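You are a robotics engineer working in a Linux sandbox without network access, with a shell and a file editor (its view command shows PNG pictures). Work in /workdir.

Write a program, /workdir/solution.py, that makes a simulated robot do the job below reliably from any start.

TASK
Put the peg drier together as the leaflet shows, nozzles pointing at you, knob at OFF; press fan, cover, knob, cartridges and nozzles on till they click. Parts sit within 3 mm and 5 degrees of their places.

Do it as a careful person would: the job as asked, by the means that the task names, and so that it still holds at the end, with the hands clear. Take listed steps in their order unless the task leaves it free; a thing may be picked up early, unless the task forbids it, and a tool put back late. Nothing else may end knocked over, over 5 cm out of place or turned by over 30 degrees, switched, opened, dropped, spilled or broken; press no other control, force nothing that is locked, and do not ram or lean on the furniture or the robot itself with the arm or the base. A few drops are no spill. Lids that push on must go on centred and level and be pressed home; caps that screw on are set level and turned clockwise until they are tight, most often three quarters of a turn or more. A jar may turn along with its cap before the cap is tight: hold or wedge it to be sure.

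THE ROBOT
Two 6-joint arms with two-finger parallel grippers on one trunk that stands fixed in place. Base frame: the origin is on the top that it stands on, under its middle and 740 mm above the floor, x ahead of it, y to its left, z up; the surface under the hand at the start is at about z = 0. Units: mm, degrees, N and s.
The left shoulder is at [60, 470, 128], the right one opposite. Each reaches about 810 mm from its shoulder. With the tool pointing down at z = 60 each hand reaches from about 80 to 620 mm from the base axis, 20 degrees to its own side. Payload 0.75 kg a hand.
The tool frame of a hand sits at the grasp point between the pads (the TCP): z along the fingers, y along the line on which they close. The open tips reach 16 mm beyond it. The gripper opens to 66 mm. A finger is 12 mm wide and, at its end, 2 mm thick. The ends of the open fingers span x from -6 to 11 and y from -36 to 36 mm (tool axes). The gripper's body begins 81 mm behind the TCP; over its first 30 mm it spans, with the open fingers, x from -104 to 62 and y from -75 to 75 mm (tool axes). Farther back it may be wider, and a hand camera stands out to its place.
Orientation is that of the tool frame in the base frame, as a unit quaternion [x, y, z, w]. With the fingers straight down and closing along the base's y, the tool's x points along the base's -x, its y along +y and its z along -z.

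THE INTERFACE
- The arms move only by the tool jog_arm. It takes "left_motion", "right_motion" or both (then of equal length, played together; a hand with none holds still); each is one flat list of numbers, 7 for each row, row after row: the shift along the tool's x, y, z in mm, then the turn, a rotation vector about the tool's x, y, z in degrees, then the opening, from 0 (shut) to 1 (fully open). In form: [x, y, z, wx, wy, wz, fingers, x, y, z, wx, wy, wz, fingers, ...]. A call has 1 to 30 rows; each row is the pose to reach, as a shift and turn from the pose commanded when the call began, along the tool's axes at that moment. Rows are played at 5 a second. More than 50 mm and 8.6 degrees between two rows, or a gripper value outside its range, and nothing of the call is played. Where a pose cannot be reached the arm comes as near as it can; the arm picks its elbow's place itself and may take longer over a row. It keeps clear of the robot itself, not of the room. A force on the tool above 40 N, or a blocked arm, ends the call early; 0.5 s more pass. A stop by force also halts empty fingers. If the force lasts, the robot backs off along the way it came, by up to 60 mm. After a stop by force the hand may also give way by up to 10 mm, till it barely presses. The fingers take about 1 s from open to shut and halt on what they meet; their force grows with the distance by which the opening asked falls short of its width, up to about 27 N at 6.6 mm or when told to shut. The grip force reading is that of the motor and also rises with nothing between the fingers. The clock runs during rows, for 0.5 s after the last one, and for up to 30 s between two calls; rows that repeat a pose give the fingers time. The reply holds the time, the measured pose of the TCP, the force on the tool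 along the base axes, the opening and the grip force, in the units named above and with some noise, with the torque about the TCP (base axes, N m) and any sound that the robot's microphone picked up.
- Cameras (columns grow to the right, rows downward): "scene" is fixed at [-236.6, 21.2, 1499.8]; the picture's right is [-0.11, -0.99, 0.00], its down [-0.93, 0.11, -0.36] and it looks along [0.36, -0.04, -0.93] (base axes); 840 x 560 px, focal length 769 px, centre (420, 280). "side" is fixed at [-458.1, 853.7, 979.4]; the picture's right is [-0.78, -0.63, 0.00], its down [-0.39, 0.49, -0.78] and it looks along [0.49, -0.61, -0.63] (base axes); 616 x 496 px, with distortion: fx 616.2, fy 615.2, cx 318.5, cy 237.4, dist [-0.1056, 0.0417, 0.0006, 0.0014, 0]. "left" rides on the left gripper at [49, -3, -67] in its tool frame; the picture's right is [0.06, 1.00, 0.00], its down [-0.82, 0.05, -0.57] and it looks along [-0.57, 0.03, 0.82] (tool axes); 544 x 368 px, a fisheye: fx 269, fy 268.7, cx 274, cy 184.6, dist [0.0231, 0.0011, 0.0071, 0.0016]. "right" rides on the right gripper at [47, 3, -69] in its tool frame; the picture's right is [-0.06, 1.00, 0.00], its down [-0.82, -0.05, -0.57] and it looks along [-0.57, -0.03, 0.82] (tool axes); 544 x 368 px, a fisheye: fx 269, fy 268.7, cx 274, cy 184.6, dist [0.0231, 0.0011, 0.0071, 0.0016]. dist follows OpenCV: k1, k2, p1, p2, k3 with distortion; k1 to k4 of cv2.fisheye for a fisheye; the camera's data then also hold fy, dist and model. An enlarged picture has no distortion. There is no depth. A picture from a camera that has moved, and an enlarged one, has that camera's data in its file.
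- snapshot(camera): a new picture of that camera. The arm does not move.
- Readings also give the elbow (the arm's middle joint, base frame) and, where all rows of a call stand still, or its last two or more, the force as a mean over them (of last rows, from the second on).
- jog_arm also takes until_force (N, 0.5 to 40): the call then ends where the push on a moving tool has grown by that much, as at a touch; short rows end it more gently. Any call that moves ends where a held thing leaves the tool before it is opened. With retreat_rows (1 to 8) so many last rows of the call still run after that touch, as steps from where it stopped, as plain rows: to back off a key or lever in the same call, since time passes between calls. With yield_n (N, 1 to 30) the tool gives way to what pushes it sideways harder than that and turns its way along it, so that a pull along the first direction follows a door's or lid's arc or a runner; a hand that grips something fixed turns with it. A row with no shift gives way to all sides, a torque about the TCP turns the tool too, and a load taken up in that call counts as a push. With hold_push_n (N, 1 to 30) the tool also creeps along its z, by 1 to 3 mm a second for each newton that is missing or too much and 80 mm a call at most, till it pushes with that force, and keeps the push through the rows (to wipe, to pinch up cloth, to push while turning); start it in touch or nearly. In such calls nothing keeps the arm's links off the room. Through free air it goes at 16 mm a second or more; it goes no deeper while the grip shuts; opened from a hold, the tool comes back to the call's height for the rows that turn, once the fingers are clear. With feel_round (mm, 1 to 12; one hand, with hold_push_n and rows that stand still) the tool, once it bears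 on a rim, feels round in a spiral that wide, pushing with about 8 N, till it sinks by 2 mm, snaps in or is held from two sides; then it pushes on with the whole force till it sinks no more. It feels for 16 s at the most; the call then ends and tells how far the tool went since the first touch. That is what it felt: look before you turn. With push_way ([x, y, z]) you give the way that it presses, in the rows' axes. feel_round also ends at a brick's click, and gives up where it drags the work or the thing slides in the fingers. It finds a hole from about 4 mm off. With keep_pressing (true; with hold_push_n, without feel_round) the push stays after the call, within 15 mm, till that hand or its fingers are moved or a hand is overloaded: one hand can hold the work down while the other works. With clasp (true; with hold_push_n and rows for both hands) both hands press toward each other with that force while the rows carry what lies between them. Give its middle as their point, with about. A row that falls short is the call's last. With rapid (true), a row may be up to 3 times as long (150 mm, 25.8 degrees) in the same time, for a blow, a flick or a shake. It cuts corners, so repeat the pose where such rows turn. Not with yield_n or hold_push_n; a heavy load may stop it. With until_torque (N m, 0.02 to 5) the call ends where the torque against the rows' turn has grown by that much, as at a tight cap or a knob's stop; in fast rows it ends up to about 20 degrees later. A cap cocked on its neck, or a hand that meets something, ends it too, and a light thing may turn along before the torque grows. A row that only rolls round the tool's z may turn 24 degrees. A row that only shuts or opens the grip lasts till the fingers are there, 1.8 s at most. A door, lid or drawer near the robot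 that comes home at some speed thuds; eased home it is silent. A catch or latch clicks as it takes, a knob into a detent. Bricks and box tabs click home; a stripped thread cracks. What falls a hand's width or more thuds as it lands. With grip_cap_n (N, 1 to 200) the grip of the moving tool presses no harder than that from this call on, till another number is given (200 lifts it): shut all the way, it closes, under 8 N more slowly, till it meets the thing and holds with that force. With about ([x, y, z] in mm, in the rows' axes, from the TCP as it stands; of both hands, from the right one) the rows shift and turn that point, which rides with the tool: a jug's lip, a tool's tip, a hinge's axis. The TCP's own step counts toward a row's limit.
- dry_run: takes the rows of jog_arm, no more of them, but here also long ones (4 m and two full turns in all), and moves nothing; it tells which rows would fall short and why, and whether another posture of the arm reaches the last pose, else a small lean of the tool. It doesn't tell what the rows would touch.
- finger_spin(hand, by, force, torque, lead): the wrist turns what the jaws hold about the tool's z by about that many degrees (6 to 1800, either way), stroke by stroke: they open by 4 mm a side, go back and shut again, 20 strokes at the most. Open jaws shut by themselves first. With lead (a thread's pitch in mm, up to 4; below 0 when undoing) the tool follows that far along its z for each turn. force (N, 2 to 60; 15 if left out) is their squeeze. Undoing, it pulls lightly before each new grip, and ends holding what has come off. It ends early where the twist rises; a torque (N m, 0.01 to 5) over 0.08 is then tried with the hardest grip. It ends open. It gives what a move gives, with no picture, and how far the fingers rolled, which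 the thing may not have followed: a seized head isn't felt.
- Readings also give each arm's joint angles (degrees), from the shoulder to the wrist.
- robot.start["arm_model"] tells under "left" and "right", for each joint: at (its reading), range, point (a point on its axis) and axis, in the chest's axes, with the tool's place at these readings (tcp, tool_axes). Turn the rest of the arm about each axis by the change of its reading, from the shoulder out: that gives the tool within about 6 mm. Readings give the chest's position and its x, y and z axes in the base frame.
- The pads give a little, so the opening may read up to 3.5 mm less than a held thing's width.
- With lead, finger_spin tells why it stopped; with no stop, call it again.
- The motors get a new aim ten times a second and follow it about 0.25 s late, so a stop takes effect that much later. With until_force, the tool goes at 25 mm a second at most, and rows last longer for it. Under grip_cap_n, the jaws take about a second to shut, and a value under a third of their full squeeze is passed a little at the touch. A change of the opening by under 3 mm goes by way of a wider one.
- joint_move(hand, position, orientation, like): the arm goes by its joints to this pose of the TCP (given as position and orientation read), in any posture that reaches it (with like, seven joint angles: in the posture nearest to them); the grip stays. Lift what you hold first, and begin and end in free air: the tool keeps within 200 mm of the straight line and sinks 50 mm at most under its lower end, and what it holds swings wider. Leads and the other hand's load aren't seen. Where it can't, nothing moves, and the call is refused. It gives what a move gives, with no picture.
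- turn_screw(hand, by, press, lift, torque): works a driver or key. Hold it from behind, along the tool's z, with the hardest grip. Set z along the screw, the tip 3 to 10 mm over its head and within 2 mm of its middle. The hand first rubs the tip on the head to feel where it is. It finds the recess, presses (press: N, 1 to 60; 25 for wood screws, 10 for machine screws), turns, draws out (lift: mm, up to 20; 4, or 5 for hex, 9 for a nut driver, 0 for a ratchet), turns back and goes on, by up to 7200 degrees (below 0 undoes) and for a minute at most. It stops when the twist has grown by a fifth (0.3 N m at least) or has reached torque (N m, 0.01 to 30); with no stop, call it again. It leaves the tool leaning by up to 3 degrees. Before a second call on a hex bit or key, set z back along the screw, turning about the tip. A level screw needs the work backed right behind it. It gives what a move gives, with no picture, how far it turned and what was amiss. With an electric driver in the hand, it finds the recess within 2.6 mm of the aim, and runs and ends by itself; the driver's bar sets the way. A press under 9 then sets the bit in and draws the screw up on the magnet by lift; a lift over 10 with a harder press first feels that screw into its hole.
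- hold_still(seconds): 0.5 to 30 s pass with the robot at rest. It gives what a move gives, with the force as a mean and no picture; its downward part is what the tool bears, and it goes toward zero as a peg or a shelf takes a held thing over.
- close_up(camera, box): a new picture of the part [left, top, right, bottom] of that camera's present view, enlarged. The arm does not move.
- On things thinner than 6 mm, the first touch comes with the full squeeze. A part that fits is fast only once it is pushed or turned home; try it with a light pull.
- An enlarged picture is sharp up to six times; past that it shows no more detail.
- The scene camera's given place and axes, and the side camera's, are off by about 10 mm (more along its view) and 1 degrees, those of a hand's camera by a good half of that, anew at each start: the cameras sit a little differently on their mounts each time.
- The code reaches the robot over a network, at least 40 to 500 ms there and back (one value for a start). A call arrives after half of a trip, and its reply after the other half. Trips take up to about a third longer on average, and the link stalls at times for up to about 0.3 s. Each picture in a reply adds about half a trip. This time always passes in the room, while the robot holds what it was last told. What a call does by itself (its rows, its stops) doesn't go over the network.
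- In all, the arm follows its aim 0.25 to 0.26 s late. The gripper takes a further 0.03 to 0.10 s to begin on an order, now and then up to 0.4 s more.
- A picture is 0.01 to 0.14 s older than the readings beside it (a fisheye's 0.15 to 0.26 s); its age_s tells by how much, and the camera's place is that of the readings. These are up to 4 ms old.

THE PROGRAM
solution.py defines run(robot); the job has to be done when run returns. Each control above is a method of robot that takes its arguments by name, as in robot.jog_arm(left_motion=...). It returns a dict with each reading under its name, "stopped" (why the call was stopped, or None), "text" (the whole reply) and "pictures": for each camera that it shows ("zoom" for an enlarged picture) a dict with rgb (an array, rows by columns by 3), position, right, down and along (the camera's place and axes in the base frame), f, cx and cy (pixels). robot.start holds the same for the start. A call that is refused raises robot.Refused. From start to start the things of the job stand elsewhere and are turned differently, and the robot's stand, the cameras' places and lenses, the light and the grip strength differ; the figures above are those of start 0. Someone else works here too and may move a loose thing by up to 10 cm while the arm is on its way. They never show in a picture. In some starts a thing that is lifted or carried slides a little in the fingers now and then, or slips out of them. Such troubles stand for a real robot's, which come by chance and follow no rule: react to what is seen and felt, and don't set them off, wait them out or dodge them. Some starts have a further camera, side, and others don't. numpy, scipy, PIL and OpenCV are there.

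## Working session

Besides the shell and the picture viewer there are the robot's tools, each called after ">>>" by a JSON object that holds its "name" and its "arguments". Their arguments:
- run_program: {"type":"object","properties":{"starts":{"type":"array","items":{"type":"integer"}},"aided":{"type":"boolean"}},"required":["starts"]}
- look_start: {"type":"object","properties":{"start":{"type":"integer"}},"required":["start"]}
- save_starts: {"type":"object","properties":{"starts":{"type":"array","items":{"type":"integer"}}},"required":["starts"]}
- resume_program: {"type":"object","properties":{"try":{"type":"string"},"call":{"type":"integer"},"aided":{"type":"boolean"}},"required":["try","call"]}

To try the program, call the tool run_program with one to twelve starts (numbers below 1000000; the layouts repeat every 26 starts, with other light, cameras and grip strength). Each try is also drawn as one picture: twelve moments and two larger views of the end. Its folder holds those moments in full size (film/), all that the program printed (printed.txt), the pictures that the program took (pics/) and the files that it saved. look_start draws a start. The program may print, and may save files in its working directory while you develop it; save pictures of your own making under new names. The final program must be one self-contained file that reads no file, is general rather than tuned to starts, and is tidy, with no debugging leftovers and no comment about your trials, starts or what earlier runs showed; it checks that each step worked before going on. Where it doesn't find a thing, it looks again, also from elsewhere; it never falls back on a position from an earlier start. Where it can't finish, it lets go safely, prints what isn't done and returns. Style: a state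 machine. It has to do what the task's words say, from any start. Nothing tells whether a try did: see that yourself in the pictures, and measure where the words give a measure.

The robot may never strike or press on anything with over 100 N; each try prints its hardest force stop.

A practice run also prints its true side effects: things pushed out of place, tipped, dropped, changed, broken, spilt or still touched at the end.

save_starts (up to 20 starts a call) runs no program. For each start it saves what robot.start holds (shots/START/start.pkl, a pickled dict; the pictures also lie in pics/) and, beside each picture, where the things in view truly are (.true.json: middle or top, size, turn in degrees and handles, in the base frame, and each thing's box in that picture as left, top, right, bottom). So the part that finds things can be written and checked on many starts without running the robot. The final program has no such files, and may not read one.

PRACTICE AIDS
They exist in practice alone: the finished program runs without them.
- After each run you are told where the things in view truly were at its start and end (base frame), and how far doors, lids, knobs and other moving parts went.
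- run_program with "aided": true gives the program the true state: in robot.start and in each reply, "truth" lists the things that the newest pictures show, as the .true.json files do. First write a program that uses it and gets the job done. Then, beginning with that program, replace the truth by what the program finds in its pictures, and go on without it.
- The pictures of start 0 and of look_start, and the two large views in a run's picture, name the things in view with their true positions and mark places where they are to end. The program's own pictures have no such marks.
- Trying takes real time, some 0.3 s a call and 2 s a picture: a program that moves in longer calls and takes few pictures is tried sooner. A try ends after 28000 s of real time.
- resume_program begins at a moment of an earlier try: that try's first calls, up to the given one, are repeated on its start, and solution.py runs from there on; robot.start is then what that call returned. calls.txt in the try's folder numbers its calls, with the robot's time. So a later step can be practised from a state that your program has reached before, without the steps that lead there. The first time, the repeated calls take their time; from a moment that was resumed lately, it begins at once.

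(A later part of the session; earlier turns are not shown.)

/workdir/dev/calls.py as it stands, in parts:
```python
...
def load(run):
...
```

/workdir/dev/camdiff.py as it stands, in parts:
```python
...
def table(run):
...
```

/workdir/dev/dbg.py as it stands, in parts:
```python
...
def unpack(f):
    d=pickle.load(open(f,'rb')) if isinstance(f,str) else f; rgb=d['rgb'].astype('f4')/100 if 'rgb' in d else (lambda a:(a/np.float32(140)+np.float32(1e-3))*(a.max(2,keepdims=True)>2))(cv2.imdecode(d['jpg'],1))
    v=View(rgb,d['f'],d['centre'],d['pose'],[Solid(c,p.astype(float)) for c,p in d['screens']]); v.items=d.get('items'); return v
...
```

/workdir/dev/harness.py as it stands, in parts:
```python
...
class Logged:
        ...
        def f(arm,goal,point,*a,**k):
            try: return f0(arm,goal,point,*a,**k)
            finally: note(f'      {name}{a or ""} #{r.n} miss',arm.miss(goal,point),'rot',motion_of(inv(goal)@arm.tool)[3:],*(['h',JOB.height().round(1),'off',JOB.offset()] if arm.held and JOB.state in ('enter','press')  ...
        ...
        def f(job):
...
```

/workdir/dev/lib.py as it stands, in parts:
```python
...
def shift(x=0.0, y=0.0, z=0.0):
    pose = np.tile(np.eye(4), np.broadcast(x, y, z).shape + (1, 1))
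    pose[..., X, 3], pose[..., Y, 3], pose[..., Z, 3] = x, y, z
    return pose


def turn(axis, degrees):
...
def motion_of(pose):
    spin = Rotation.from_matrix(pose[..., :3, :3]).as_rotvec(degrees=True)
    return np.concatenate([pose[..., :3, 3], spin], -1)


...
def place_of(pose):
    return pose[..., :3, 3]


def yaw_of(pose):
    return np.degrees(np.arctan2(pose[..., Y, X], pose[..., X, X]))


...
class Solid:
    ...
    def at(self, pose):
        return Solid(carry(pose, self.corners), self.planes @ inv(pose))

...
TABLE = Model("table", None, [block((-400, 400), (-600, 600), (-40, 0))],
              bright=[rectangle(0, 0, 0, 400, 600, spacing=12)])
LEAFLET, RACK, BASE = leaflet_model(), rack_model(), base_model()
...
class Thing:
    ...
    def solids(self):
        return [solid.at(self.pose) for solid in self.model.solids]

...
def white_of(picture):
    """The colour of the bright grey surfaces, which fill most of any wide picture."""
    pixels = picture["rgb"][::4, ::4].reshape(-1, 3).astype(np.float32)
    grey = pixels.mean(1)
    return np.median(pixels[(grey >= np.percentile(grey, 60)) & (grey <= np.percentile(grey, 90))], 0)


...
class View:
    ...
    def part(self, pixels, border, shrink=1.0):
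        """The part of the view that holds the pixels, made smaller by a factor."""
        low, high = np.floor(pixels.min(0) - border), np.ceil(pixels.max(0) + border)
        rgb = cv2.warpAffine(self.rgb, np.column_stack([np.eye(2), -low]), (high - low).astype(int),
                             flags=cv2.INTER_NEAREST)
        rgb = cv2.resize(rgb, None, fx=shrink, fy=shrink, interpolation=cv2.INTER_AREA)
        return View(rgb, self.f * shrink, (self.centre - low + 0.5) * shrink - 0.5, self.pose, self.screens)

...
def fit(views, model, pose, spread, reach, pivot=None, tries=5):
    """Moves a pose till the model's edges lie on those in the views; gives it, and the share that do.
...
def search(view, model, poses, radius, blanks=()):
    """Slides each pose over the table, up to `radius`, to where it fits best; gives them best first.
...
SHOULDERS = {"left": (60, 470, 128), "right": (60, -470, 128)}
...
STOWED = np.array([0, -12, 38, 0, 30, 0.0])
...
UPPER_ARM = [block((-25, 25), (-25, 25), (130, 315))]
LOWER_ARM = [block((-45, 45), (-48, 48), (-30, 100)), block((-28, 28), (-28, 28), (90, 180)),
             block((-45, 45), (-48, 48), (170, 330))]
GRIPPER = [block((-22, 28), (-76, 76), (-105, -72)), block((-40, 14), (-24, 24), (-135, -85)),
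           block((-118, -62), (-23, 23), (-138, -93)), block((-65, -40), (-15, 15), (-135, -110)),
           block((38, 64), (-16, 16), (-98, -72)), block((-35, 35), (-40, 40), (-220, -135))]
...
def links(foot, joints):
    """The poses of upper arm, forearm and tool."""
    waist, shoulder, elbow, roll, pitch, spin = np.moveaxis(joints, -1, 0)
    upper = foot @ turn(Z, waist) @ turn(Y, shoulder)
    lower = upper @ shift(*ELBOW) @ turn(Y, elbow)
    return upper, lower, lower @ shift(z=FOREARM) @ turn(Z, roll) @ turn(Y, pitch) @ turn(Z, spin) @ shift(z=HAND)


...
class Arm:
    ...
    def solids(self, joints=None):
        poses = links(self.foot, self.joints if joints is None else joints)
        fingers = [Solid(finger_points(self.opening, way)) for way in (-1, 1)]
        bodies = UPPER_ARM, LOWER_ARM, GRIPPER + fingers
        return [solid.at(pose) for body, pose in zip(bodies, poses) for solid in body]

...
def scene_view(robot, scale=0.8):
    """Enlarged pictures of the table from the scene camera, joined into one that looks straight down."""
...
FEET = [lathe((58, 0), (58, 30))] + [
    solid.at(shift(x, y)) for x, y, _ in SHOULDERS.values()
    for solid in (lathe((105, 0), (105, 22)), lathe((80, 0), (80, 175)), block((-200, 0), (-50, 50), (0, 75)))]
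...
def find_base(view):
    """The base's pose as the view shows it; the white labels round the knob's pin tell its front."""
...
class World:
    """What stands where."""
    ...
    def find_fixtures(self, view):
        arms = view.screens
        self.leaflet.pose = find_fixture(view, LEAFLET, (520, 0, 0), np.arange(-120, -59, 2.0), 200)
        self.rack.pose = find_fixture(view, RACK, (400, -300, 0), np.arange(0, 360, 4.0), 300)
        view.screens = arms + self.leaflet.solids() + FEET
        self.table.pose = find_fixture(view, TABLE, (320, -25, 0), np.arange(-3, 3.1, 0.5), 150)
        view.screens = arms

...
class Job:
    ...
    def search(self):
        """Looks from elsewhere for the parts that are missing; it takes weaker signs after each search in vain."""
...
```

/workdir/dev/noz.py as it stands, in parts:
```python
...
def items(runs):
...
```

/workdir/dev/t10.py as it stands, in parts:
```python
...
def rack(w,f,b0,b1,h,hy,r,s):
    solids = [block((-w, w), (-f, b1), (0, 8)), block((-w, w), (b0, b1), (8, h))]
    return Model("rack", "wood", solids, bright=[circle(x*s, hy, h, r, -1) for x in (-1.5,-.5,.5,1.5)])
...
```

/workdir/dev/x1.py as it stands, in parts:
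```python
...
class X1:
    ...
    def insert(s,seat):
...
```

View /workdir/runs/030_start323/fits/0071_survey.jpg

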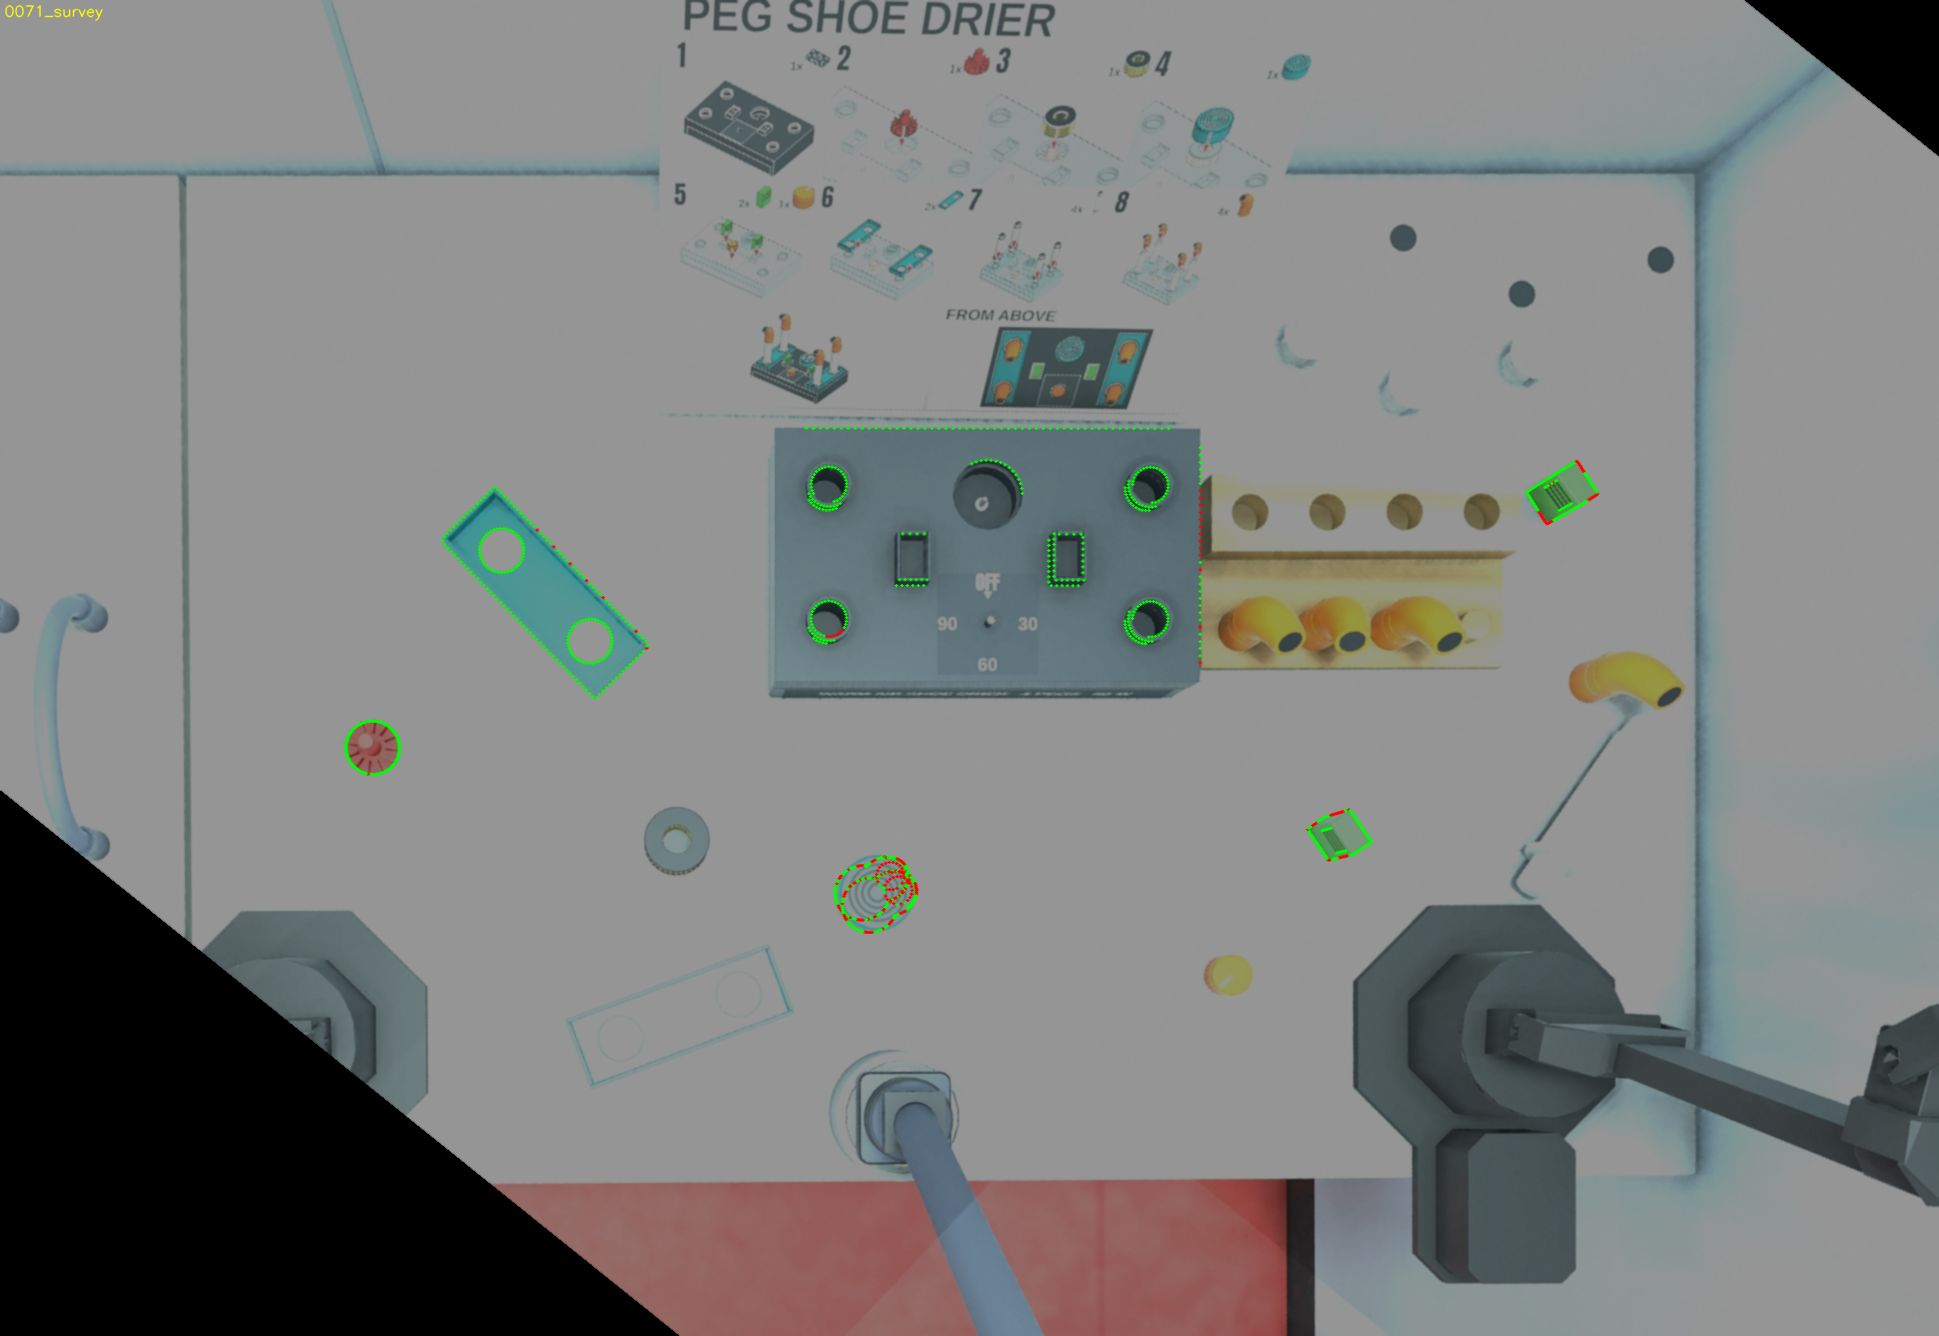

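View /workdir/runs/030_start79/fits/0073_survey.jpg

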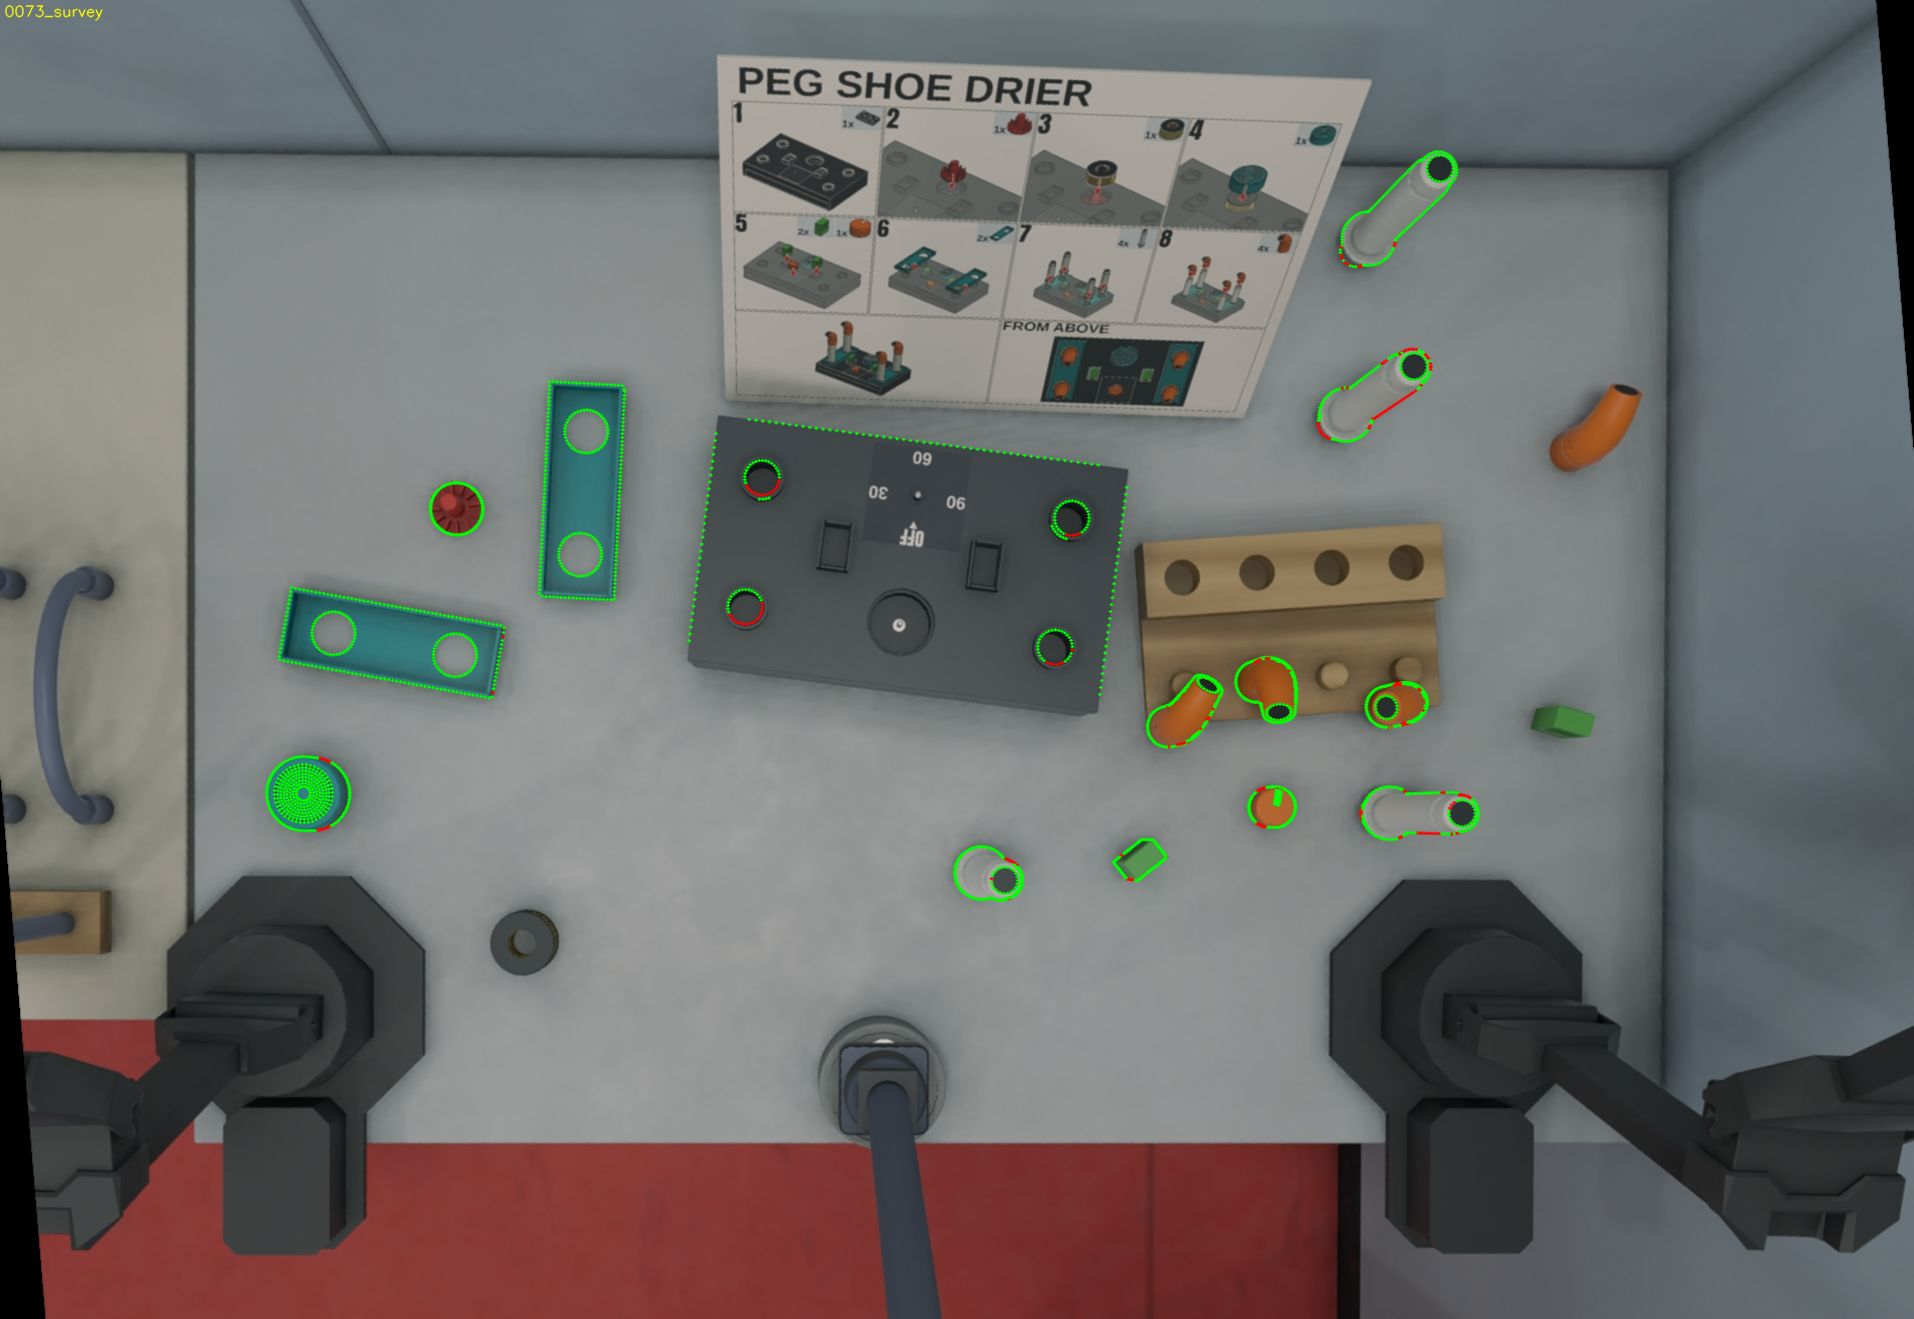

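```bash
cd /workdir
cat src/c_vision.py; cat dev/sv.py
```

```text
# ---------------------------------------------------------------- fitting shapes to pictures

HUES = {"orange": (0.86, 0.51), "red": (1.0, 0.04), "green": (-0.7, 0.71), "teal": (-0.99, -0.1),
        "wood": (0.61, 0.79)}


def camera_pose(picture):
    axes = np.stack([picture["right"], picture["down"], picture["along"]], 1)
    pose = shift(*picture["position"])
    pose[:3, :3] = Rotation.from_matrix(axes).as_matrix()
    return pose


def white_of(picture):
    """The colour of the bright grey surfaces, which fill most of any wide picture."""
    pixels = picture["rgb"][::4, ::4].reshape(-1, 3).astype(np.float32)
    grey = pixels.mean(1)
    return np.median(pixels[(grey >= np.percentile(grey, 60)) & (grey <= np.percentile(grey, 90))], 0)


def sample(image, pixels):
    """The image's values at an array of pixels."""
    if not pixels.size:
        return np.zeros(pixels.shape[:2])
    x, y = pixels.astype(np.float32).transpose(2, 0, 1)
    return cv2.remap(image, x, y, cv2.INTER_LINEAR, borderMode=cv2.BORDER_CONSTANT)


class View:
    """An undistorted picture, the pose of its camera, and the bodies that may block its sight."""

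    def __init__(self, rgb, f, centre, pose, screens=()):
        self.rgb, self.f, self.centre, self.pose, self.screens = rgb, f, centre, pose, list(screens)
        self.size, self.channels = np.array(rgb.shape[1::-1]), {}
        self.known = cv2.erode(np.uint8(rgb[..., 0] > 0), np.ones((7, 7)), borderValue=0)

    @classmethod
    def of(cls, picture, pose, white):
        rgb = picture["rgb"].astype(np.float32) / white
        rgb = (cv2.GaussianBlur(rgb, (0, 0), 0.8) + 1e-3) * picture.get("known", 1)
        return cls(rgb, picture["f"], np.array([picture["cx"], picture["cy"]]) - 0.5, pose)

    def part(self, pixels, border, shrink=1.0):
        """The part of the view that holds the pixels, made smaller by a factor."""
        low, high = np.floor(pixels.min(0) - border), np.ceil(pixels.max(0) + border)
        rgb = cv2.warpAffine(self.rgb, np.column_stack([np.eye(2), -low]), (high - low).astype(int),
                             flags=cv2.INTER_NEAREST)
        rgb = cv2.resize(rgb, None, fx=shrink, fy=shrink, interpolation=cv2.INTER_AREA)
        return View(rgb, self.f * shrink, (self.centre - low + 0.5) * shrink - 0.5, self.pose, self.screens)

    @property
    def eye(self):
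        return place_of(self.pose)

    def depths(self, points):
        return np.maximum((points - self.eye) @ self.pose[:3, Z], 1.0)

    def pixels(self, points):
        return (points - self.eye) @ self.pose[:3, :2] * (self.f / self.depths(points))[..., None] + self.centre

    def shows(self, points):
        return sample(self.known, self.pixels(points)[None])[0] > 0

    def scale_at(self, point):
        """The size of a pixel there."""
        return self.depths(point) / self.f

    def point_at(self, pixel, height):
        """Where the line of sight through a pixel reaches the given height."""
        ray = self.pose[:3, :3] @ np.append((pixel - self.centre) / self.f, 1)
        return self.eye + ray * (height - self.eye[Z]) / min(ray[Z], -1e-3)

    def channel(self, name):
        """How strongly each pixel shows one of the hues, or else its brightness."""
        if name not in self.channels:
            red, green, blue = cv2.split(self.rgb)
            grey = (red + green + blue) / 3
            if name in HUES:
                u, v = HUES[name]
                along, across = (red - green) * u + (green - blue) * v, (red - green) * v - (green - blue) * u
                self.channels[name] = np.clip((along - 2 * np.abs(across)) / (grey + 0.1), 0, 0.7)
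            else:
                self.channels[name] = np.log(grey + 0.15)
        return self.channels[name]

    def silhouette(self, solids, border=0):
        """The pixels that the solids cover, and those within a border."""
        cover = np.zeros(self.size[::-1], np.uint8)
        for solid in solids:
            if self.depths(solid.corners).min() > 1:
                hull = cv2.convexHull(np.int32(self.pixels(solid.corners).clip(-1e5, 1e5) * 16))
                cv2.fillConvexPoly(cover, hull, 1, shift=4)
        return cv2.dilate(cover, np.ones((2 * int(border) + 1,) * 2)) > 0

    def hidden(self, points, solids, margin):
        """Which of the points lie behind any of the solids."""
        near = points + unit(self.eye - points) * (1 + 2 * max(margin, 0))
        low, high = np.minimum(points.min(0), self.eye) - margin, np.maximum(points.max(0), self.eye) + margin
        hidden = np.zeros(len(points), bool)
        for solid in solids:
            if (solid.high > low).all() and (solid.low < high).all():
                size = norm(solid.high - solid.low) / 2 + 2 * abs(margin)
                close = norm(np.cross((solid.high + solid.low) / 2 - self.eye, unit(near - self.eye))) < size
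                hidden[close] |= solid.hides(self.eye, near[close], margin)
        return hidden


def outline(view, model, pose):
    """Evenly spaced points on a thing's outline, and the outline's normals there."""
    cover = np.zeros(view.size[::-1], np.uint8)
    spacing = norm(np.ptp(view.pixels(carry(pose, model.corners)).clip(0, view.size), axis=0)) / 70 + 0.5
    points, tangents = [], []
    for solid in model.solids:
        corners = carry(pose, solid.corners)
        pixels = view.pixels(corners).clip(-1e4, 1e4)
        order = cv2.convexHull(pixels.astype(np.float32), returnPoints=False)[:, 0]
        cv2.fillConvexPoly(cover, (pixels[order] * 16).astype(np.int32), 1, shift=4)
        order = np.append(order, order[0])
        corners = corners[order]
        sides = np.diff(corners, axis=0)
        ends = np.append(0, norm(np.diff(pixels[order], axis=0)).cumsum())
        stations = np.arange(0.5, ends[-1], max(spacing, ends[-1] / 400))
        index = np.searchsorted(ends, stations) - 1
        points += [corners[index] + sides[index] * ((stations - ends[index]) / np.diff(ends)[index])[:, None]]
        tangents += [sides[index]]
    points = np.vstack(points)
    normals = unit(np.cross(np.vstack(tangents), points - view.eye))
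    outside = view.pixels(points) + 2 * unit(normals @ view.pose[:3, :2])
    free = sample(cover, outside[None])[0] == 0
    return points[free], normals[free]


def edges_of(view, model, pose, screened=True):
    """Yields the edges that should show, for each channel, as points and normals from strong to weak."""
    sets = [(model.shade, *outline(view, model, pose))] if model.shade else []
    for channel, marks in model.marks.items():
        points, across, facing, sight = np.hsplit(posed(pose, marks), [3, 6, 9])
        back = unit(view.eye - points)
        lean = (back * across).sum(1)
        seen = ((back * facing).sum(1) > 0.25) & (lean >= sight[:, 0]) & (lean <= sight[:, 1])
        sets += [(channel, points[seen], unit(np.cross(np.cross(facing, across), back))[seen])]
    for channel, points, normals in sets:
        seen = view.shows(points) if screened and len(points) else np.ones(len(points), bool)
        if screened and seen.any():
            seen[seen] = ~view.hidden(points[seen], view.screens, 1.5)
        if seen.any():
            yield channel, points[seen], normals[seen]


def match_edges(view, model, pose, reach):
    """For each edge point: place, normal, offset to the edge in the picture, its strength and mm per pixel."""
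    matches = [np.zeros((0, 9))]
    for channel, points, normals in edges_of(view, model, pose):
        ways = normals @ view.pose[:3, :2]
        scales = view.scale_at(points) * norm(ways)
        span = int(np.clip(reach / np.median(scales), 3, 60))
        steps = np.arange(-span - 2, span + 3)
        pixels = view.pixels(points)[:, None] + unit(ways)[:, None] * steps[:, None]
        profile = sample(view.channel(channel), pixels.clip(0, view.size - 1))
        drop = profile[:, :-2] - profile[:, 2:]
        if channel == "any":
            drop = np.abs(drop)
        before, peak, after = drop[:, :-2], drop[:, 1:-1], drop[:, 2:]
        steps = steps[2:-2]
        merit = np.sqrt(peak.clip(0)) * np.exp(-0.5 * (steps / (0.7 * span)) ** 2) * (peak >= before) * (peak >= after)
        best = np.arange(len(points)), merit.argmax(1)
        bend = np.minimum(before[best] - 2 * peak[best] + after[best], -1e-6)
        offsets = (steps[best[1]] + (0.5 * (before[best] - after[best]) / bend).clip(-0.5, 0.5)) * scales
        strength = (peak[best] / (0.08 if channel in HUES else 0.05) - 0.25).clip(0, 1) * (merit[best] > 0)
        matches += [np.column_stack([points, normals, offsets, strength, scales])]
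    return np.vstack(matches)


def converge(views, model, pivot, local, spread, reach, motion):
    """Matches edges and corrects the pose in turn, within an ever shorter reach."""
    prior, pose, agreement = np.diag(1 / spread ** 2), pivot @ pose_of(motion) @ local, 0.0
    for width in [*np.geomspace(reach, 1.0, 2 + int(np.log2(reach) * 1.5)), 1.0]:
        matches = np.vstack([match_edges(view, model, pose, width) for view in views])
        if len(matches) < 12:
            return pose, 0.0
        points, normals, (offsets, strength, scales) = matches[:, :3], matches[:, 3:6], matches[:, 6:].T
        normals = normals @ pivot[:3, :3]
        slopes = np.hstack([normals, np.radians(np.cross(carry(inv(pivot), points) - motion[:3], normals))])
        noise = np.hypot(0.15, 0.4 * scales)
        trust = strength / noise ** 2 * min(1.0, 40 * len(views) / len(matches))
        step = np.zeros(6)
        for slack in (1.0, 0.5, 0.3, 0.2):
            weights = trust / (1 + ((slopes @ step - offsets) / np.maximum(slack * width, 1.5 * noise)) ** 2) ** 2
            step = np.linalg.solve(slopes.T * weights @ slopes + prior, slopes.T @ (weights * offsets) - prior @ motion)
        motion = motion + step
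        pose = pivot @ pose_of(motion) @ local
        agreement = np.mean(strength * (np.abs(slopes @ step - offsets) < np.hypot(0.5, scales)))
    return pose, agreement


def best_of(fits):
    return max(fits, key=itemgetter(1))


def fit(views, model, pose, spread, reach, pivot=None, tries=5):
    """Moves a pose till the model's edges lie on those in the views; gives it, and the share that do.

    `spread` tells how far the pose may be off along and about the axes of `pivot`, which is upright and in
    the thing's middle if left out. Edges are first sought within `reach`, from up to `tries` first guesses.
    """
    if pivot is None:
        pivot = shift(*carry(pose, [model.middle])[0])
    spread, best = np.asarray(spread, float), (pose, 0.0)
    scatter = np.minimum(spread, [reach] * 3 + [np.degrees(reach / model.radius)] * 3)
    guesses = np.vstack([np.zeros(6), np.random.default_rng(0).normal(size=(tries - 1, 6)) * scatter * 0.7])
    for guess in guesses:
        best = best_of([best, converge(views, model, pivot, inv(pivot) @ pose, spread, reach, guess)])
        if best[1] > 0.93:
            break
    return best


def doubled(ways):
    """Directions in a picture with their angles doubled, so that opposite ones become the same."""
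    x, y = ways[..., X], ways[..., Y]
    return np.stack([x * x - y * y, 2 * x * y], -1) / (np.hypot(x, y)[..., None] + 1e-6)


def search(view, model, poses, radius, blanks=()):
    """Slides each pose over the table, up to `radius`, to where it fits best; gives them best first.

    Edges that lie on any of the solids in `blanks` do not count.
    """
    middles = carry(poses, [model.middle])[:, 0]
    scale = view.scale_at(middles[0])
    shrink = min(1.0, scale / np.clip(model.radius / 40, 0.8, 2.5))
    span = int(radius / scale * shrink) + 1
    corners = view.pixels(carry(poses, model.corners[::1 + len(model.corners) // 60])).reshape(-1, 2)
    small = view.part(corners.clip(-view.size / 2, 1.5 * view.size), (span + 4) / shrink, shrink)
    counted, fields, ranked = small.known & ~small.silhouette(blanks, 2), {}, []
    for pose, middle in zip(poses, middles):
        scores, count = np.zeros((2 * span + 1,) * 2), 0
        for channel, points, normals in edges_of(small, model, pose, screened=False):
            if channel not in fields:
                slope = np.dstack(np.gradient(cv2.GaussianBlur(small.channel(channel), (0, 0), 0.8))[::-1])
                fall = -slope * (counted / (norm(slope) + 0.025))[..., None]
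                fields[channel] = np.float32(doubled(fall) if channel == "any" else fall)
            stencil = np.zeros((*(small.size[::-1] - 2 * span), 2), np.float32)
            ways = unit(normals @ view.pose[:3, :2])
            x, y = (small.pixels(points).round() - span).clip(0, small.size - 2 * span - 1).astype(int).T
            np.add.at(stencil, (y, x), doubled(ways) if channel == "any" else ways)
            scores, count = scores + cv2.matchTemplate(fields[channel], stencil, cv2.TM_CCORR), count + len(points)
        _, best, _, slide = cv2.minMaxLoc(scores)
        moved = small.point_at(small.pixels(middle) + slide - span, middle[Z])
        ranked += [(best / (count + 20), shift(*(moved - middle)) @ pose)]
    return [pose for _, pose in sorted(ranked, key=lambda entry: -entry[0])]
"""re-run the first survey of saved runs and compare with the truth"""
import sys,glob,json,time; sys.path.insert(0,'/workdir/dev')
from dbg import *; import lib
from calls import load
NAMES={'peg drier base':BASE,'air filter':FILTER,'drip tray':TRAY,'riser tube':TUBE,'fan wheel':FAN,'filter cover':COVER,'timer knob':KNOB,'scent cartridge':CARTRIDGE,'air nozzle':NOZZLE}
np.set_printoptions(precision=0)
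def one(run,verbose=False):
    f=sorted(glob.glob(f'/workdir/runs/{run}/fits/*_survey.pkl'))[0]; v=unpack(f); w=World(); w.base.pose=v.items[-1][1]; w.find_fixtures(v)
    st=run.split('start')[1]; tr=json.load(open(glob.glob(f'/workdir/shots/{int(st)%26}/pics/*scene*.true.json')[0])); tr=tr if isinstance(tr,list) else tr['things']
    p0=World.patches; M={}
    def p1(s,*a):
        r=p0(s,*a)
        for fd in r:
            for m,(me,t) in fd.items(): M[id(t)]=(me,{k.name[:3]:round(x[0],2) for k,x in fd.items()})
        keep.append(r); return r
    keep=[]; World.patches=p1; t=time.time(); w.find_parts(v); World.patches=p0; out=[]
    for th in w.loose:
        c=[x for x in tr if NAMES.get(x['name']) is th.model]; x=min(c,key=lambda x:norm(np.array(x['centre'])-th.middle)); d=th.middle-x['centre']
        bad=norm(d[:2])>16 or abs(d[2])>9 or abs(tilt_of(th.pose)-x['tilt'])>20
        if bad and th.model is NOZZLE and norm(d)>40 and M[id(th)][0]>.7: bad=False
        if bad or verbose or M[id(th)][0]<.62: out.append(f"\n   {'BAD' if bad else ''} {th.model.name} {th.middle} d{d} tilt {tilt_of(th.pose):.0f}/{x['tilt']} {M[id(th)][1]}")
    print(run,f'{time.time()-t:.1f}s missing',[m.name for m in HOLDS if w.missing(m)],''.join(out))
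if __name__=='__main__':
    for run in sys.argv[1:]: one(run)
```

```bash
cd /workdir && export OMP_NUM_THREADS=1 && cat > /tmp/t79.py <<'E'
import sys,glob; sys.path.insert(0,'/workdir/dev')
from dbg import *
np.set_printoptions(precision=1)
for run in sorted(glob.glob('/workdir/runs/030_start*')+glob.glob('/workdir/runs/026_start*')):
    fs=sorted(glob.glob(run+'/fits/*_survey.pkl'))
    if not fs: continue
    v=unpack(fs[0]); w=World(); w.base.pose=v.items[-1][1]; w.find_fixtures(v)
    print(run[-12:],'table',place_of(w.table.pose),yaw_of(w.table.pose).round(1),'leaflet',place_of(w.leaflet.pose),'rack',place_of(w.rack.pose),'eye',v.eye)
E
python /tmp/t79.py; grep -n "TABLE" -A8 src/b_models.py | head -30
```

```text
026_start138 table [296.3   6.1   0. ] 0.3 leaflet [492.4   7.1   0. ] rack [ 373.5 -312.6    0. ] eye [-111.7 -388.5 1169.9]
026_start142 table [346.5 -47.    0. ] -0.1 leaflet [558.6 -24.5   0. ] rack [ 422.2 -347.2    0. ] eye [  13.7  176.3 1107.4]
026_start145 table [346.1 -46.7   0. ] -0.5 leaflet [545.7 -12.9   0. ] rack [ 419.9 -367.4    0. ] eye [ -78.3 -227.6 1473.9]
026_start146 table [338.7 -41.9   0. ] 0.2 leaflet [516.7 -66.2   0. ] rack [ 415.2 -364.2    0. ] eye [ -56.9 -242.2 1473.1]
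026_start147 table [347.5 -46.1   0. ] 0.1 leaflet [531.6 -18.4   0. ] rack [ 415.7 -365.9    0. ] eye [-145.4 -273.1 1449.2]
026_start150 table [345.1 -38.5   0. ] 0.3 leaflet [545.2 -17.5   0. ] rack [ 439.  -332.5    0. ] eye [  42.8 -402.2 1130.2]
026_start154 table [347.6   0.9   0. ] -0.5 leaflet [554.3  18.8   0. ] rack [ 427.8 -272.7    0. ] eye [-132.3  430.1 1542.1]
026_start162 table [293.6   6.3   0. ] -0.7 leaflet [485.3 -19.    0. ] rack [ 356.7 -303.8    0. ] eye [-128.   263.8 1487.9]
026_start163 table [299.   12.7   0. ] 0.2 leaflet [475.1 -31.6   0. ] rack [ 373.4 -311.6    0. ] eye [ 158.8 -112.8 1499.9]
026_start175 table [295.9  -2.7   0. ] -0.1 leaflet [471.3  32.1   0. ] rack [ 377.9 -305.7    0. ] eye [  16.4  287.4 1079.6]
026_start178 table [340.6 -43.    0. ] -0.1 leaflet [528.8 -25.5   0. ] rack [ 416.9 -363.6    0. ] eye [-100.5  258.3 1425.9]
026_start179 table [344.1 -45.3   0. ] 0.5 leaflet [540.1 -10.7   0. ] rack [ 385.3 -370.4    0. ] eye [ -87.2 -212.5 1232.3]
s/030_start1 table [347.5 -39.    0. ] 0.1 leaflet [541.5 -81.4   0. ] rack [ 367.  -327.5    0. ] eye [ 212.4  212.3 1557.1]
030_start221 table [286.6  11.8   0. ] 0.8 leaflet [474.1  10.    0. ] rack [ 374.4 -271.6    0. ] eye [ -45.9  294.1 1143.8]
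030_start226 table [351.  -49.8   0. ] -0.8 leaflet [542.1   6.6   0. ] rack [ 423.6 -367.9    0. ] eye [  48.7  137.6 1168.3]
030_start243 table [341.7 -37.8   0. ] 0.2 leaflet [513.    9.4   0. ] rack [ 381.3 -367.2    0. ] eye [ 472.9  115.9 1173.8]
030_start323 table [347.7 -41.5   0. ] 0.7 leaflet [553.9 -20.9   0. ] rack [ 513.2 -357.9    0. ] eye [  76.3  187.2 1131.8]
030_start330 table [349.8 -44.7   0. ] -0.7 leaflet [543.2   5.6   0. ] rack [ 423.8 -367.7    0. ] eye [-144.2  283.6 1451.7]
/030_start39 table [287.2   5.6   0. ] 0.1 leaflet [472.4   9.7   0. ] rack [ 372.7 -273.9    0. ] eye [ -48.6  164.6 1169.9]
/030_start53 table [345.9 -36.1   0. ] 0.4 leaflet [541.8 -80.    0. ] rack [ 367.8 -326.8    0. ] eye [ 284.3  185.  1566. ]
/030_start79 table [345.4 117.    0. ] 0.3 leaflet [542.9 -81.2   0. ] rack [ 366.3 -326.6    0. ] eye [ 206.5   61.7 1250. ]
/030_start91 table [287.   10.3   0. ] 0.7 leaflet [475.   12.3   0. ] rack [ 375.  -271.1    0. ] eye [-231.9   -6.2 1508.5]
112:TABLE = Model("table", None, [block((-400, 400), (-600, 600), (-40, 0))],
113-              bright=[rectangle(0, 0, 0, 400, 600, spacing=12)])
114-LEAFLET, RACK, BASE = leaflet_model(), rack_model(), base_model()
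115-COLLAR = Model("collar", None, [lathe((16.5, 0), (16.5, 7))], 0, teal=[circle(0, 0, 7, 16.5, -1, (0.15, 1))],
116-               bright=[circle(0, 0, 7, 13.3, -1, (-0.3, 1))])
117-FAN = Model("fan", "red", [lathe((21, 0), (21, 2.4)), lathe((6.9, 2.4), (6.9, 31), (6.2, 32))], 0, [(0, 116)])
118-FILTER = Model("filter", "any", [lathe((25.5, 0), (25.5, 26))], 0, [(0, 90)],
119-               bright=[circle(0, 0, 24.8, 10.9), circle(0, 0, 26, 25.5, -1)])
120-COVER = Model("cover", "teal", [lathe((29.55, 0), (29.55, 23.7), (28.6, 24.6))], 0, [(0, 90)],
```

```bash
cd /workdir && export OMP_NUM_THREADS=1
cat > dev/expo.py <<'E'
import sys,glob,json; sys.path.insert(0,'/workdir/dev')
from lib import *
from PIL import Image
rows={}
for d in glob.glob('/workdir/shots/*/pics')+glob.glob('/workdir/runs/*_start*/pics'):
    n=int(d.split('/')[-2].split('start')[-1])
    if n in rows or not glob.glob(d+'/000_scene.png'): continue
    r=[]
    for c in ('scene','left','right'):
        im=np.array(Image.open(f'{d}/000_{c}.png').convert('RGB'))
        r+=[(int(white_of(dict(rgb=im)).mean()),int(100*(im.min(2)>=248).mean()))]
    rows[n]=r
print(len(rows))
for k,c in enumerate(('scene','left','right')):
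    s=sorted(rows,key=lambda n:rows[n][k][0]); print(c,'dark',[(n,rows[n][k][0]) for n in s[:6]],'median',rows[s[len(s)//2]][k]); print('   bright',[(n,*rows[n][k]) for n in s[-9:]])
E
python dev/expo.py; cat > /tmp/t79.py <<'E'
import sys,glob; sys.path.insert(0,'/workdir/dev')
from dbg import *
np.set_printoptions(precision=1)
for run in ('030_start79','030_start53'):
    v=unpack(sorted(glob.glob(f'/workdir/runs/{run}/fits/*_survey.pkl'))[0]); w=World(); w.find_fixtures(v); v.screens=v.screens+w.leaflet.solids()+FEET
    coarse=v.part(np.array([(0,0),v.size]),0,1/3)
    for g in search(v,TABLE,shift(320,-25,0)@turn(Z,np.arange(-3,3.1,.5)),150,v.screens)[:5]+[shift(346,-39,0)]:
        p,a=fit([coarse],TABLE,g,[10,10,.3,.2,.2,2],8,tries=2); print(run,place_of(g),yaw_of(g).round(1),place_of(p),round(a,2))
E
python /tmp/t79.py
```

```text
115
scene dark [(8, 108), (147, 108), (322, 114), (138, 115), (317, 116), (58, 116)] median (138, 0)
   bright [(13, 160, 0), (40, 160, 0), (91, 160, 0), (33, 164, 0), (314, 165, 0), (79, 166, 0), (179, 169, 0), (140, 171, 0), (323, 255, 67)]
left dark [(163, 91), (38, 109), (42, 112), (16, 112), (175, 113), (330, 117)] median (142, 0)
   bright [(59, 166, 0), (145, 168, 0), (142, 169, 0), (26, 170, 0), (9, 172, 0), (322, 172, 0), (179, 173, 0), (21, 175, 0), (148, 186, 0)]
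right dark [(100, 78), (104, 83), (15, 94), (30, 95), (20, 97), (163, 98)] median (126, 0)
   bright [(102, 148, 0), (333, 149, 0), (332, 153, 0), (215, 153, 0), (140, 154, 0), (26, 157, 0), (232, 160, 0), (210, 160, 0), (31, 190, 0)]
030_start79 [345.1 -37.3   0. ] 0.0 [346.6 -40.8  -0.1] 0.68
030_start79 [346.3 112.7   0. ] 0.5 [345.4 117.    0. ] 0.7
030_start79 [347.5 -24.8   0. ] 1.0 [346.2 -35.2  -0. ] 0.7
030_start79 [342.6 -34.8   0. ] -0.5 [346.5 -40.8  -0.1] 0.68
030_start79 [347.5 -22.3   0. ] 1.5 [346.4 -26.7  -0. ] 0.54
030_start79 [346. -39.   0.] 0.0 [346.6 -40.9  -0.1] 0.68
030_start53 [342.5 -27.1   0. ] 0.5 [345.7 -26.   -0. ] 0.5
030_start53 [345.1 -29.6   0. ] 1.0 [345.9 -36.1  -0. ] 0.58
030_start53 [342.6 -29.6   0. ] 0.0 [345.9 -36.1  -0. ] 0.58
030_start53 [345.  -27.1   0. ] 1.5 [345.7 -26.   -0. ] 0.5
030_start53 [337.6 -29.7   0. ] -0.5 [340.6 -37.3  -0. ] 0.47
030_start53 [346. -39.   0.] 0.0 [345.9 -36.3  -0. ] 0.58
```

```bash
cd /workdir && export OMP_NUM_THREADS=1
cat > dev/replay.py <<'E'
import sys,glob,json,pickle; sys.path.insert(0,'/workdir/dev')
from dbg import *
from PIL import Image
def picture(f):
    j=json.load(open(f[:-4]+'.json')); j=j.get('camera',j) if isinstance(j.get('camera'),dict) else j
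    return {**{k:(np.array(v) if isinstance(v,list) else v) for k,v in j.items()},'rgb':np.array(Image.open(f).convert('RGB'))}
class Replay:
    def __init__(s,run,gain=1):
        d=f'/workdir/runs/{run}/pics'; s.gain=gain; s.start=dict(pictures={c:s.get(f'{d}/000_{c}.png') for c in ('scene','left','right')})
        s.files=iter(sorted(glob.glob(d+'/*_zoom.png'),key=lambda f:int(f.split('/')[-1].split('_')[0])))
    def get(s,f):
        p=picture(f); p['rgb']=(p['rgb']*float(s.gain)).clip(0,255).astype('u1'); return p
    def close_up(s,camera,box): return dict(pictures=dict(zoom=s.get(next(s.files))))
def first_view(run,gain=1):
    v=scene_view(Replay(run,gain)); v.screens=[s.at(p) for h in SHOULDERS for body,p in zip((UPPER_ARM,LOWER_ARM,GRIPPER),links(shift(*SHOULDERS[h]),STOWED)) for s in body]; return v
E
cat > /tmp/t13.py <<'E'
import sys; sys.path.insert(0,'/workdir/dev')
from replay import *
from calls import load
np.set_printoptions(precision=1)
for run in ('030_start13','030_start91'):
    v=first_view(run); w=World(); b=find_base(v); w.find_fixtures(v)
    print(run,'base',place_of(b),'table',place_of(w.table.pose),yaw_of(w.table.pose).round(1),'leaflet',place_of(w.leaflet.pose),yaw_of(w.leaflet.pose).round(),'rack',place_of(w.rack.pose))
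rows=load('030_start13'); print([place_of(r['base']) for r in rows[20:37:4]])
for d in sorted(glob.glob('/workdir/runs/030_start*')+glob.glob('/workdir/runs/026_start*')):
    try: r=load(d.split('/')[-1])[-1]
    except Exception: continue
    print(d[-12:],*[f"{h[0]} {r['arms'][h]['cal'][0]} {motion_of(r['arms'][h]['cal'][1])[3:]}" for h in SHOULDERS])
E
python /tmp/t13.py
```

```text
030_start13 base [339.7  55.3  58.7] table [290.4 116.4   0. ] -0.1 leaflet [474.7  25.6   0. ] -89.0 rack [ 369.8 -254.2    0. ]
030_start91 base [351.2  30.2  47.4] table [299.4   8.2   0. ] 0.1 leaflet [478.8   0.9   0. ] -87.0 rack [ 379.5 -279.2    0. ]
[array([349. ,  29.5,  62. ]), array([349. ,  29.5,  62. ]), array([340.3,  38.6,  62. ]), array([344.8,  39.2,  62. ]), array([342.3,  44.4,  62. ])]
026_start138 l [-0.5  0.  -0.2  1.5 -0.4  0.8] [ 0.1 -0.1  0. ] r [-0.8 -0.  -0.1  3.2 -0.8  1.5] [-0.1 -0.4 -0.1]
026_start142 l [-0.9 -0.1 -0.2  0.6 -2.   2.6] [0.2 0.1 0.3] r [-0.5 -0.3  0.   0.9 -0.1 -1.3] [-0.5  0.7  0.3]
026_start145 l [-1.   0.5 -0.4  0.8 -2.4 -0.7] [-1.  -0.  -0.1] r [-1.2 -0.2 -0.3  2.6  0.9  0.2] [-0.2  0.6  0.4]
026_start146 l [-0.4 -0.3 -0.1  1.1  1.6 -1.7] [ 0.  -0.1 -0.2] r [ 0.9  0.3 -0.  -2.1  1.3  0. ] [ 0.2 -0.8 -0.4]
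026_start147 l [ 0.1  0.8  0.3 -0.2 -1.2  1.7] [-0.2 -0.   0.2] r [ 0.8  0.2 -0.4 -2.4 -0.5  1.7] [-0.6 -0.2 -0.1]
026_start150 l [ 0.1 -0.1 -0.3 -0.4  0.4  1.5] [ 0.4 -0.3 -0.1] r [-0.7  0.1  0.2  2.7 -0.4 -1.2] [-0.2  0.2  0. ]
026_start154 l [ 0.6 -0.3 -0.  -3.4 -2.2 -0.9] [-0.3  0.1  0. ] r [-0.9  0.1  0.1  1.1 -0.1  1.2] [ 0.3 -0.   0.1]
026_start162 l [-1.3  0.1  0.   1.3 -1.8  1.3] [-0.  -0.3 -0.1] r [-0.6 -0.5  0.1  0.5  1.4 -2.6] [ 0.4  0.  -0.2]
026_start163 l [-0.6  0.3  0.   1.8 -0.8  0.1] [0.2 0.1 0.1] r [ 0.3 -0.1  0.2 -0.8 -1.1 -1.1] [ 0.1 -0.2 -0.3]
026_start175 l [ 0.9 -0.  -0.  -2.3  1.  -3.5] [-0.   0.3  0. ] r [ 0.9  0.4 -0.5 -1.5  0.2 -1.2] [0.1 0.2 0.1]
026_start178 l [ 0.3 -0.1 -0.2 -1.8  0.6  0.6] [-0.4 -0.2 -0. ] r [-0.5  0.1  0.6  2.3 -0.1 -1.4] [-0.1 -0.2 -0.3]
026_start179 l [ 1.2 -0.2 -0.  -3.4  1.  -0.5] [-0.  -0.3 -0.2] r [ 1.  -0.  -0.3 -0.8 -0.8  0.3] [-0.5 -0.2 -0.1]
s/030_start1 l [-0.4 -0.5 -0.2  1.2  0.3 -0.9] [ 0.3  0.  -0.1] r [-0.7 -0.2 -0.1  2.4  0.1  1.4] [0.5 0.1 0.3]
/030_start13 l [ 0.   0.3  0.4  6.8  3.5 -4.4] [ 0.2  0.2 -0.3] r [0. 0. 0. 0. 0. 0.] [0. 0. 0.]
030_start221 l [-1.5 -0.5  0.3  6.6  3.7 -5. ] [ 0.5  0.3 -0. ] r [ 0.9  0.1  0.3 -0.8  0.2 -0.1] [-0.1 -0.1 -0. ]
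030_start226 l [-1.5  0.1 -0.2  2.5 -3.3  0.6] [ 0.1 -0.1  0.1] r [-1.6  0.1  0.1  3.3 -0.3  2.6] [ 0.2 -0.3 -0. ]
030_start243 l [-0.1 -0.   0.1  0.2  0.6  3. ] [0.7 0.2 0.4] r [-0.4  0.1 -0.1  1.2  1.  -2.2] [-1.   0.1 -0.2]
030_start323 l [ 0.9  0.6 -0.1 -1.   0.9  2.8] [ 0.3 -0.2  0.1] r [-0.5 -0.2 -0.5  3.5 -1.1 -1.1] [-0.1  0.1 -0.1]
030_start330 l [-1.4  0.4 -0.4  2.5 -3.3  0.2] [-0.5 -0.6 -0.3] r [-1.7 -0.1  0.1  3.3 -0.2  2.2] [-0.1 -0.1  0.1]
/030_start39 l [-1.5 -0.3  0.1  6.7  3.9 -4.9] [-0.6  0.4  0. ] r [ 1.   0.1  0.3 -0.8  0.1  0.6] [0.1 0.2 0.2]
/030_start53 l [-0.3 -0.5 -0.2  1.1  0.3 -0.6] [-0.3  0.2  0. ] r [-0.7 -0.3 -0.1  2.3  0.1  0.9] [-0.1  0.2  0.3]
/030_start79 l [-0.4 -0.5 -0.2  1.2  0.3 -1.3] [-0.3  0.5  0.2] r [-0.7 -0.2 -0.   2.4  0.1  0.3] [-0.1 -0.2 -0.1]
/030_start91 l [-1.2 -0.6  0.5  6.7  3.6 -4.5] [-0.1  0.3  0.1] r [ 0.9  0.1  0.3 -0.8  0.2 -0.6] [ 0.4 -0.4 -0.3]
```

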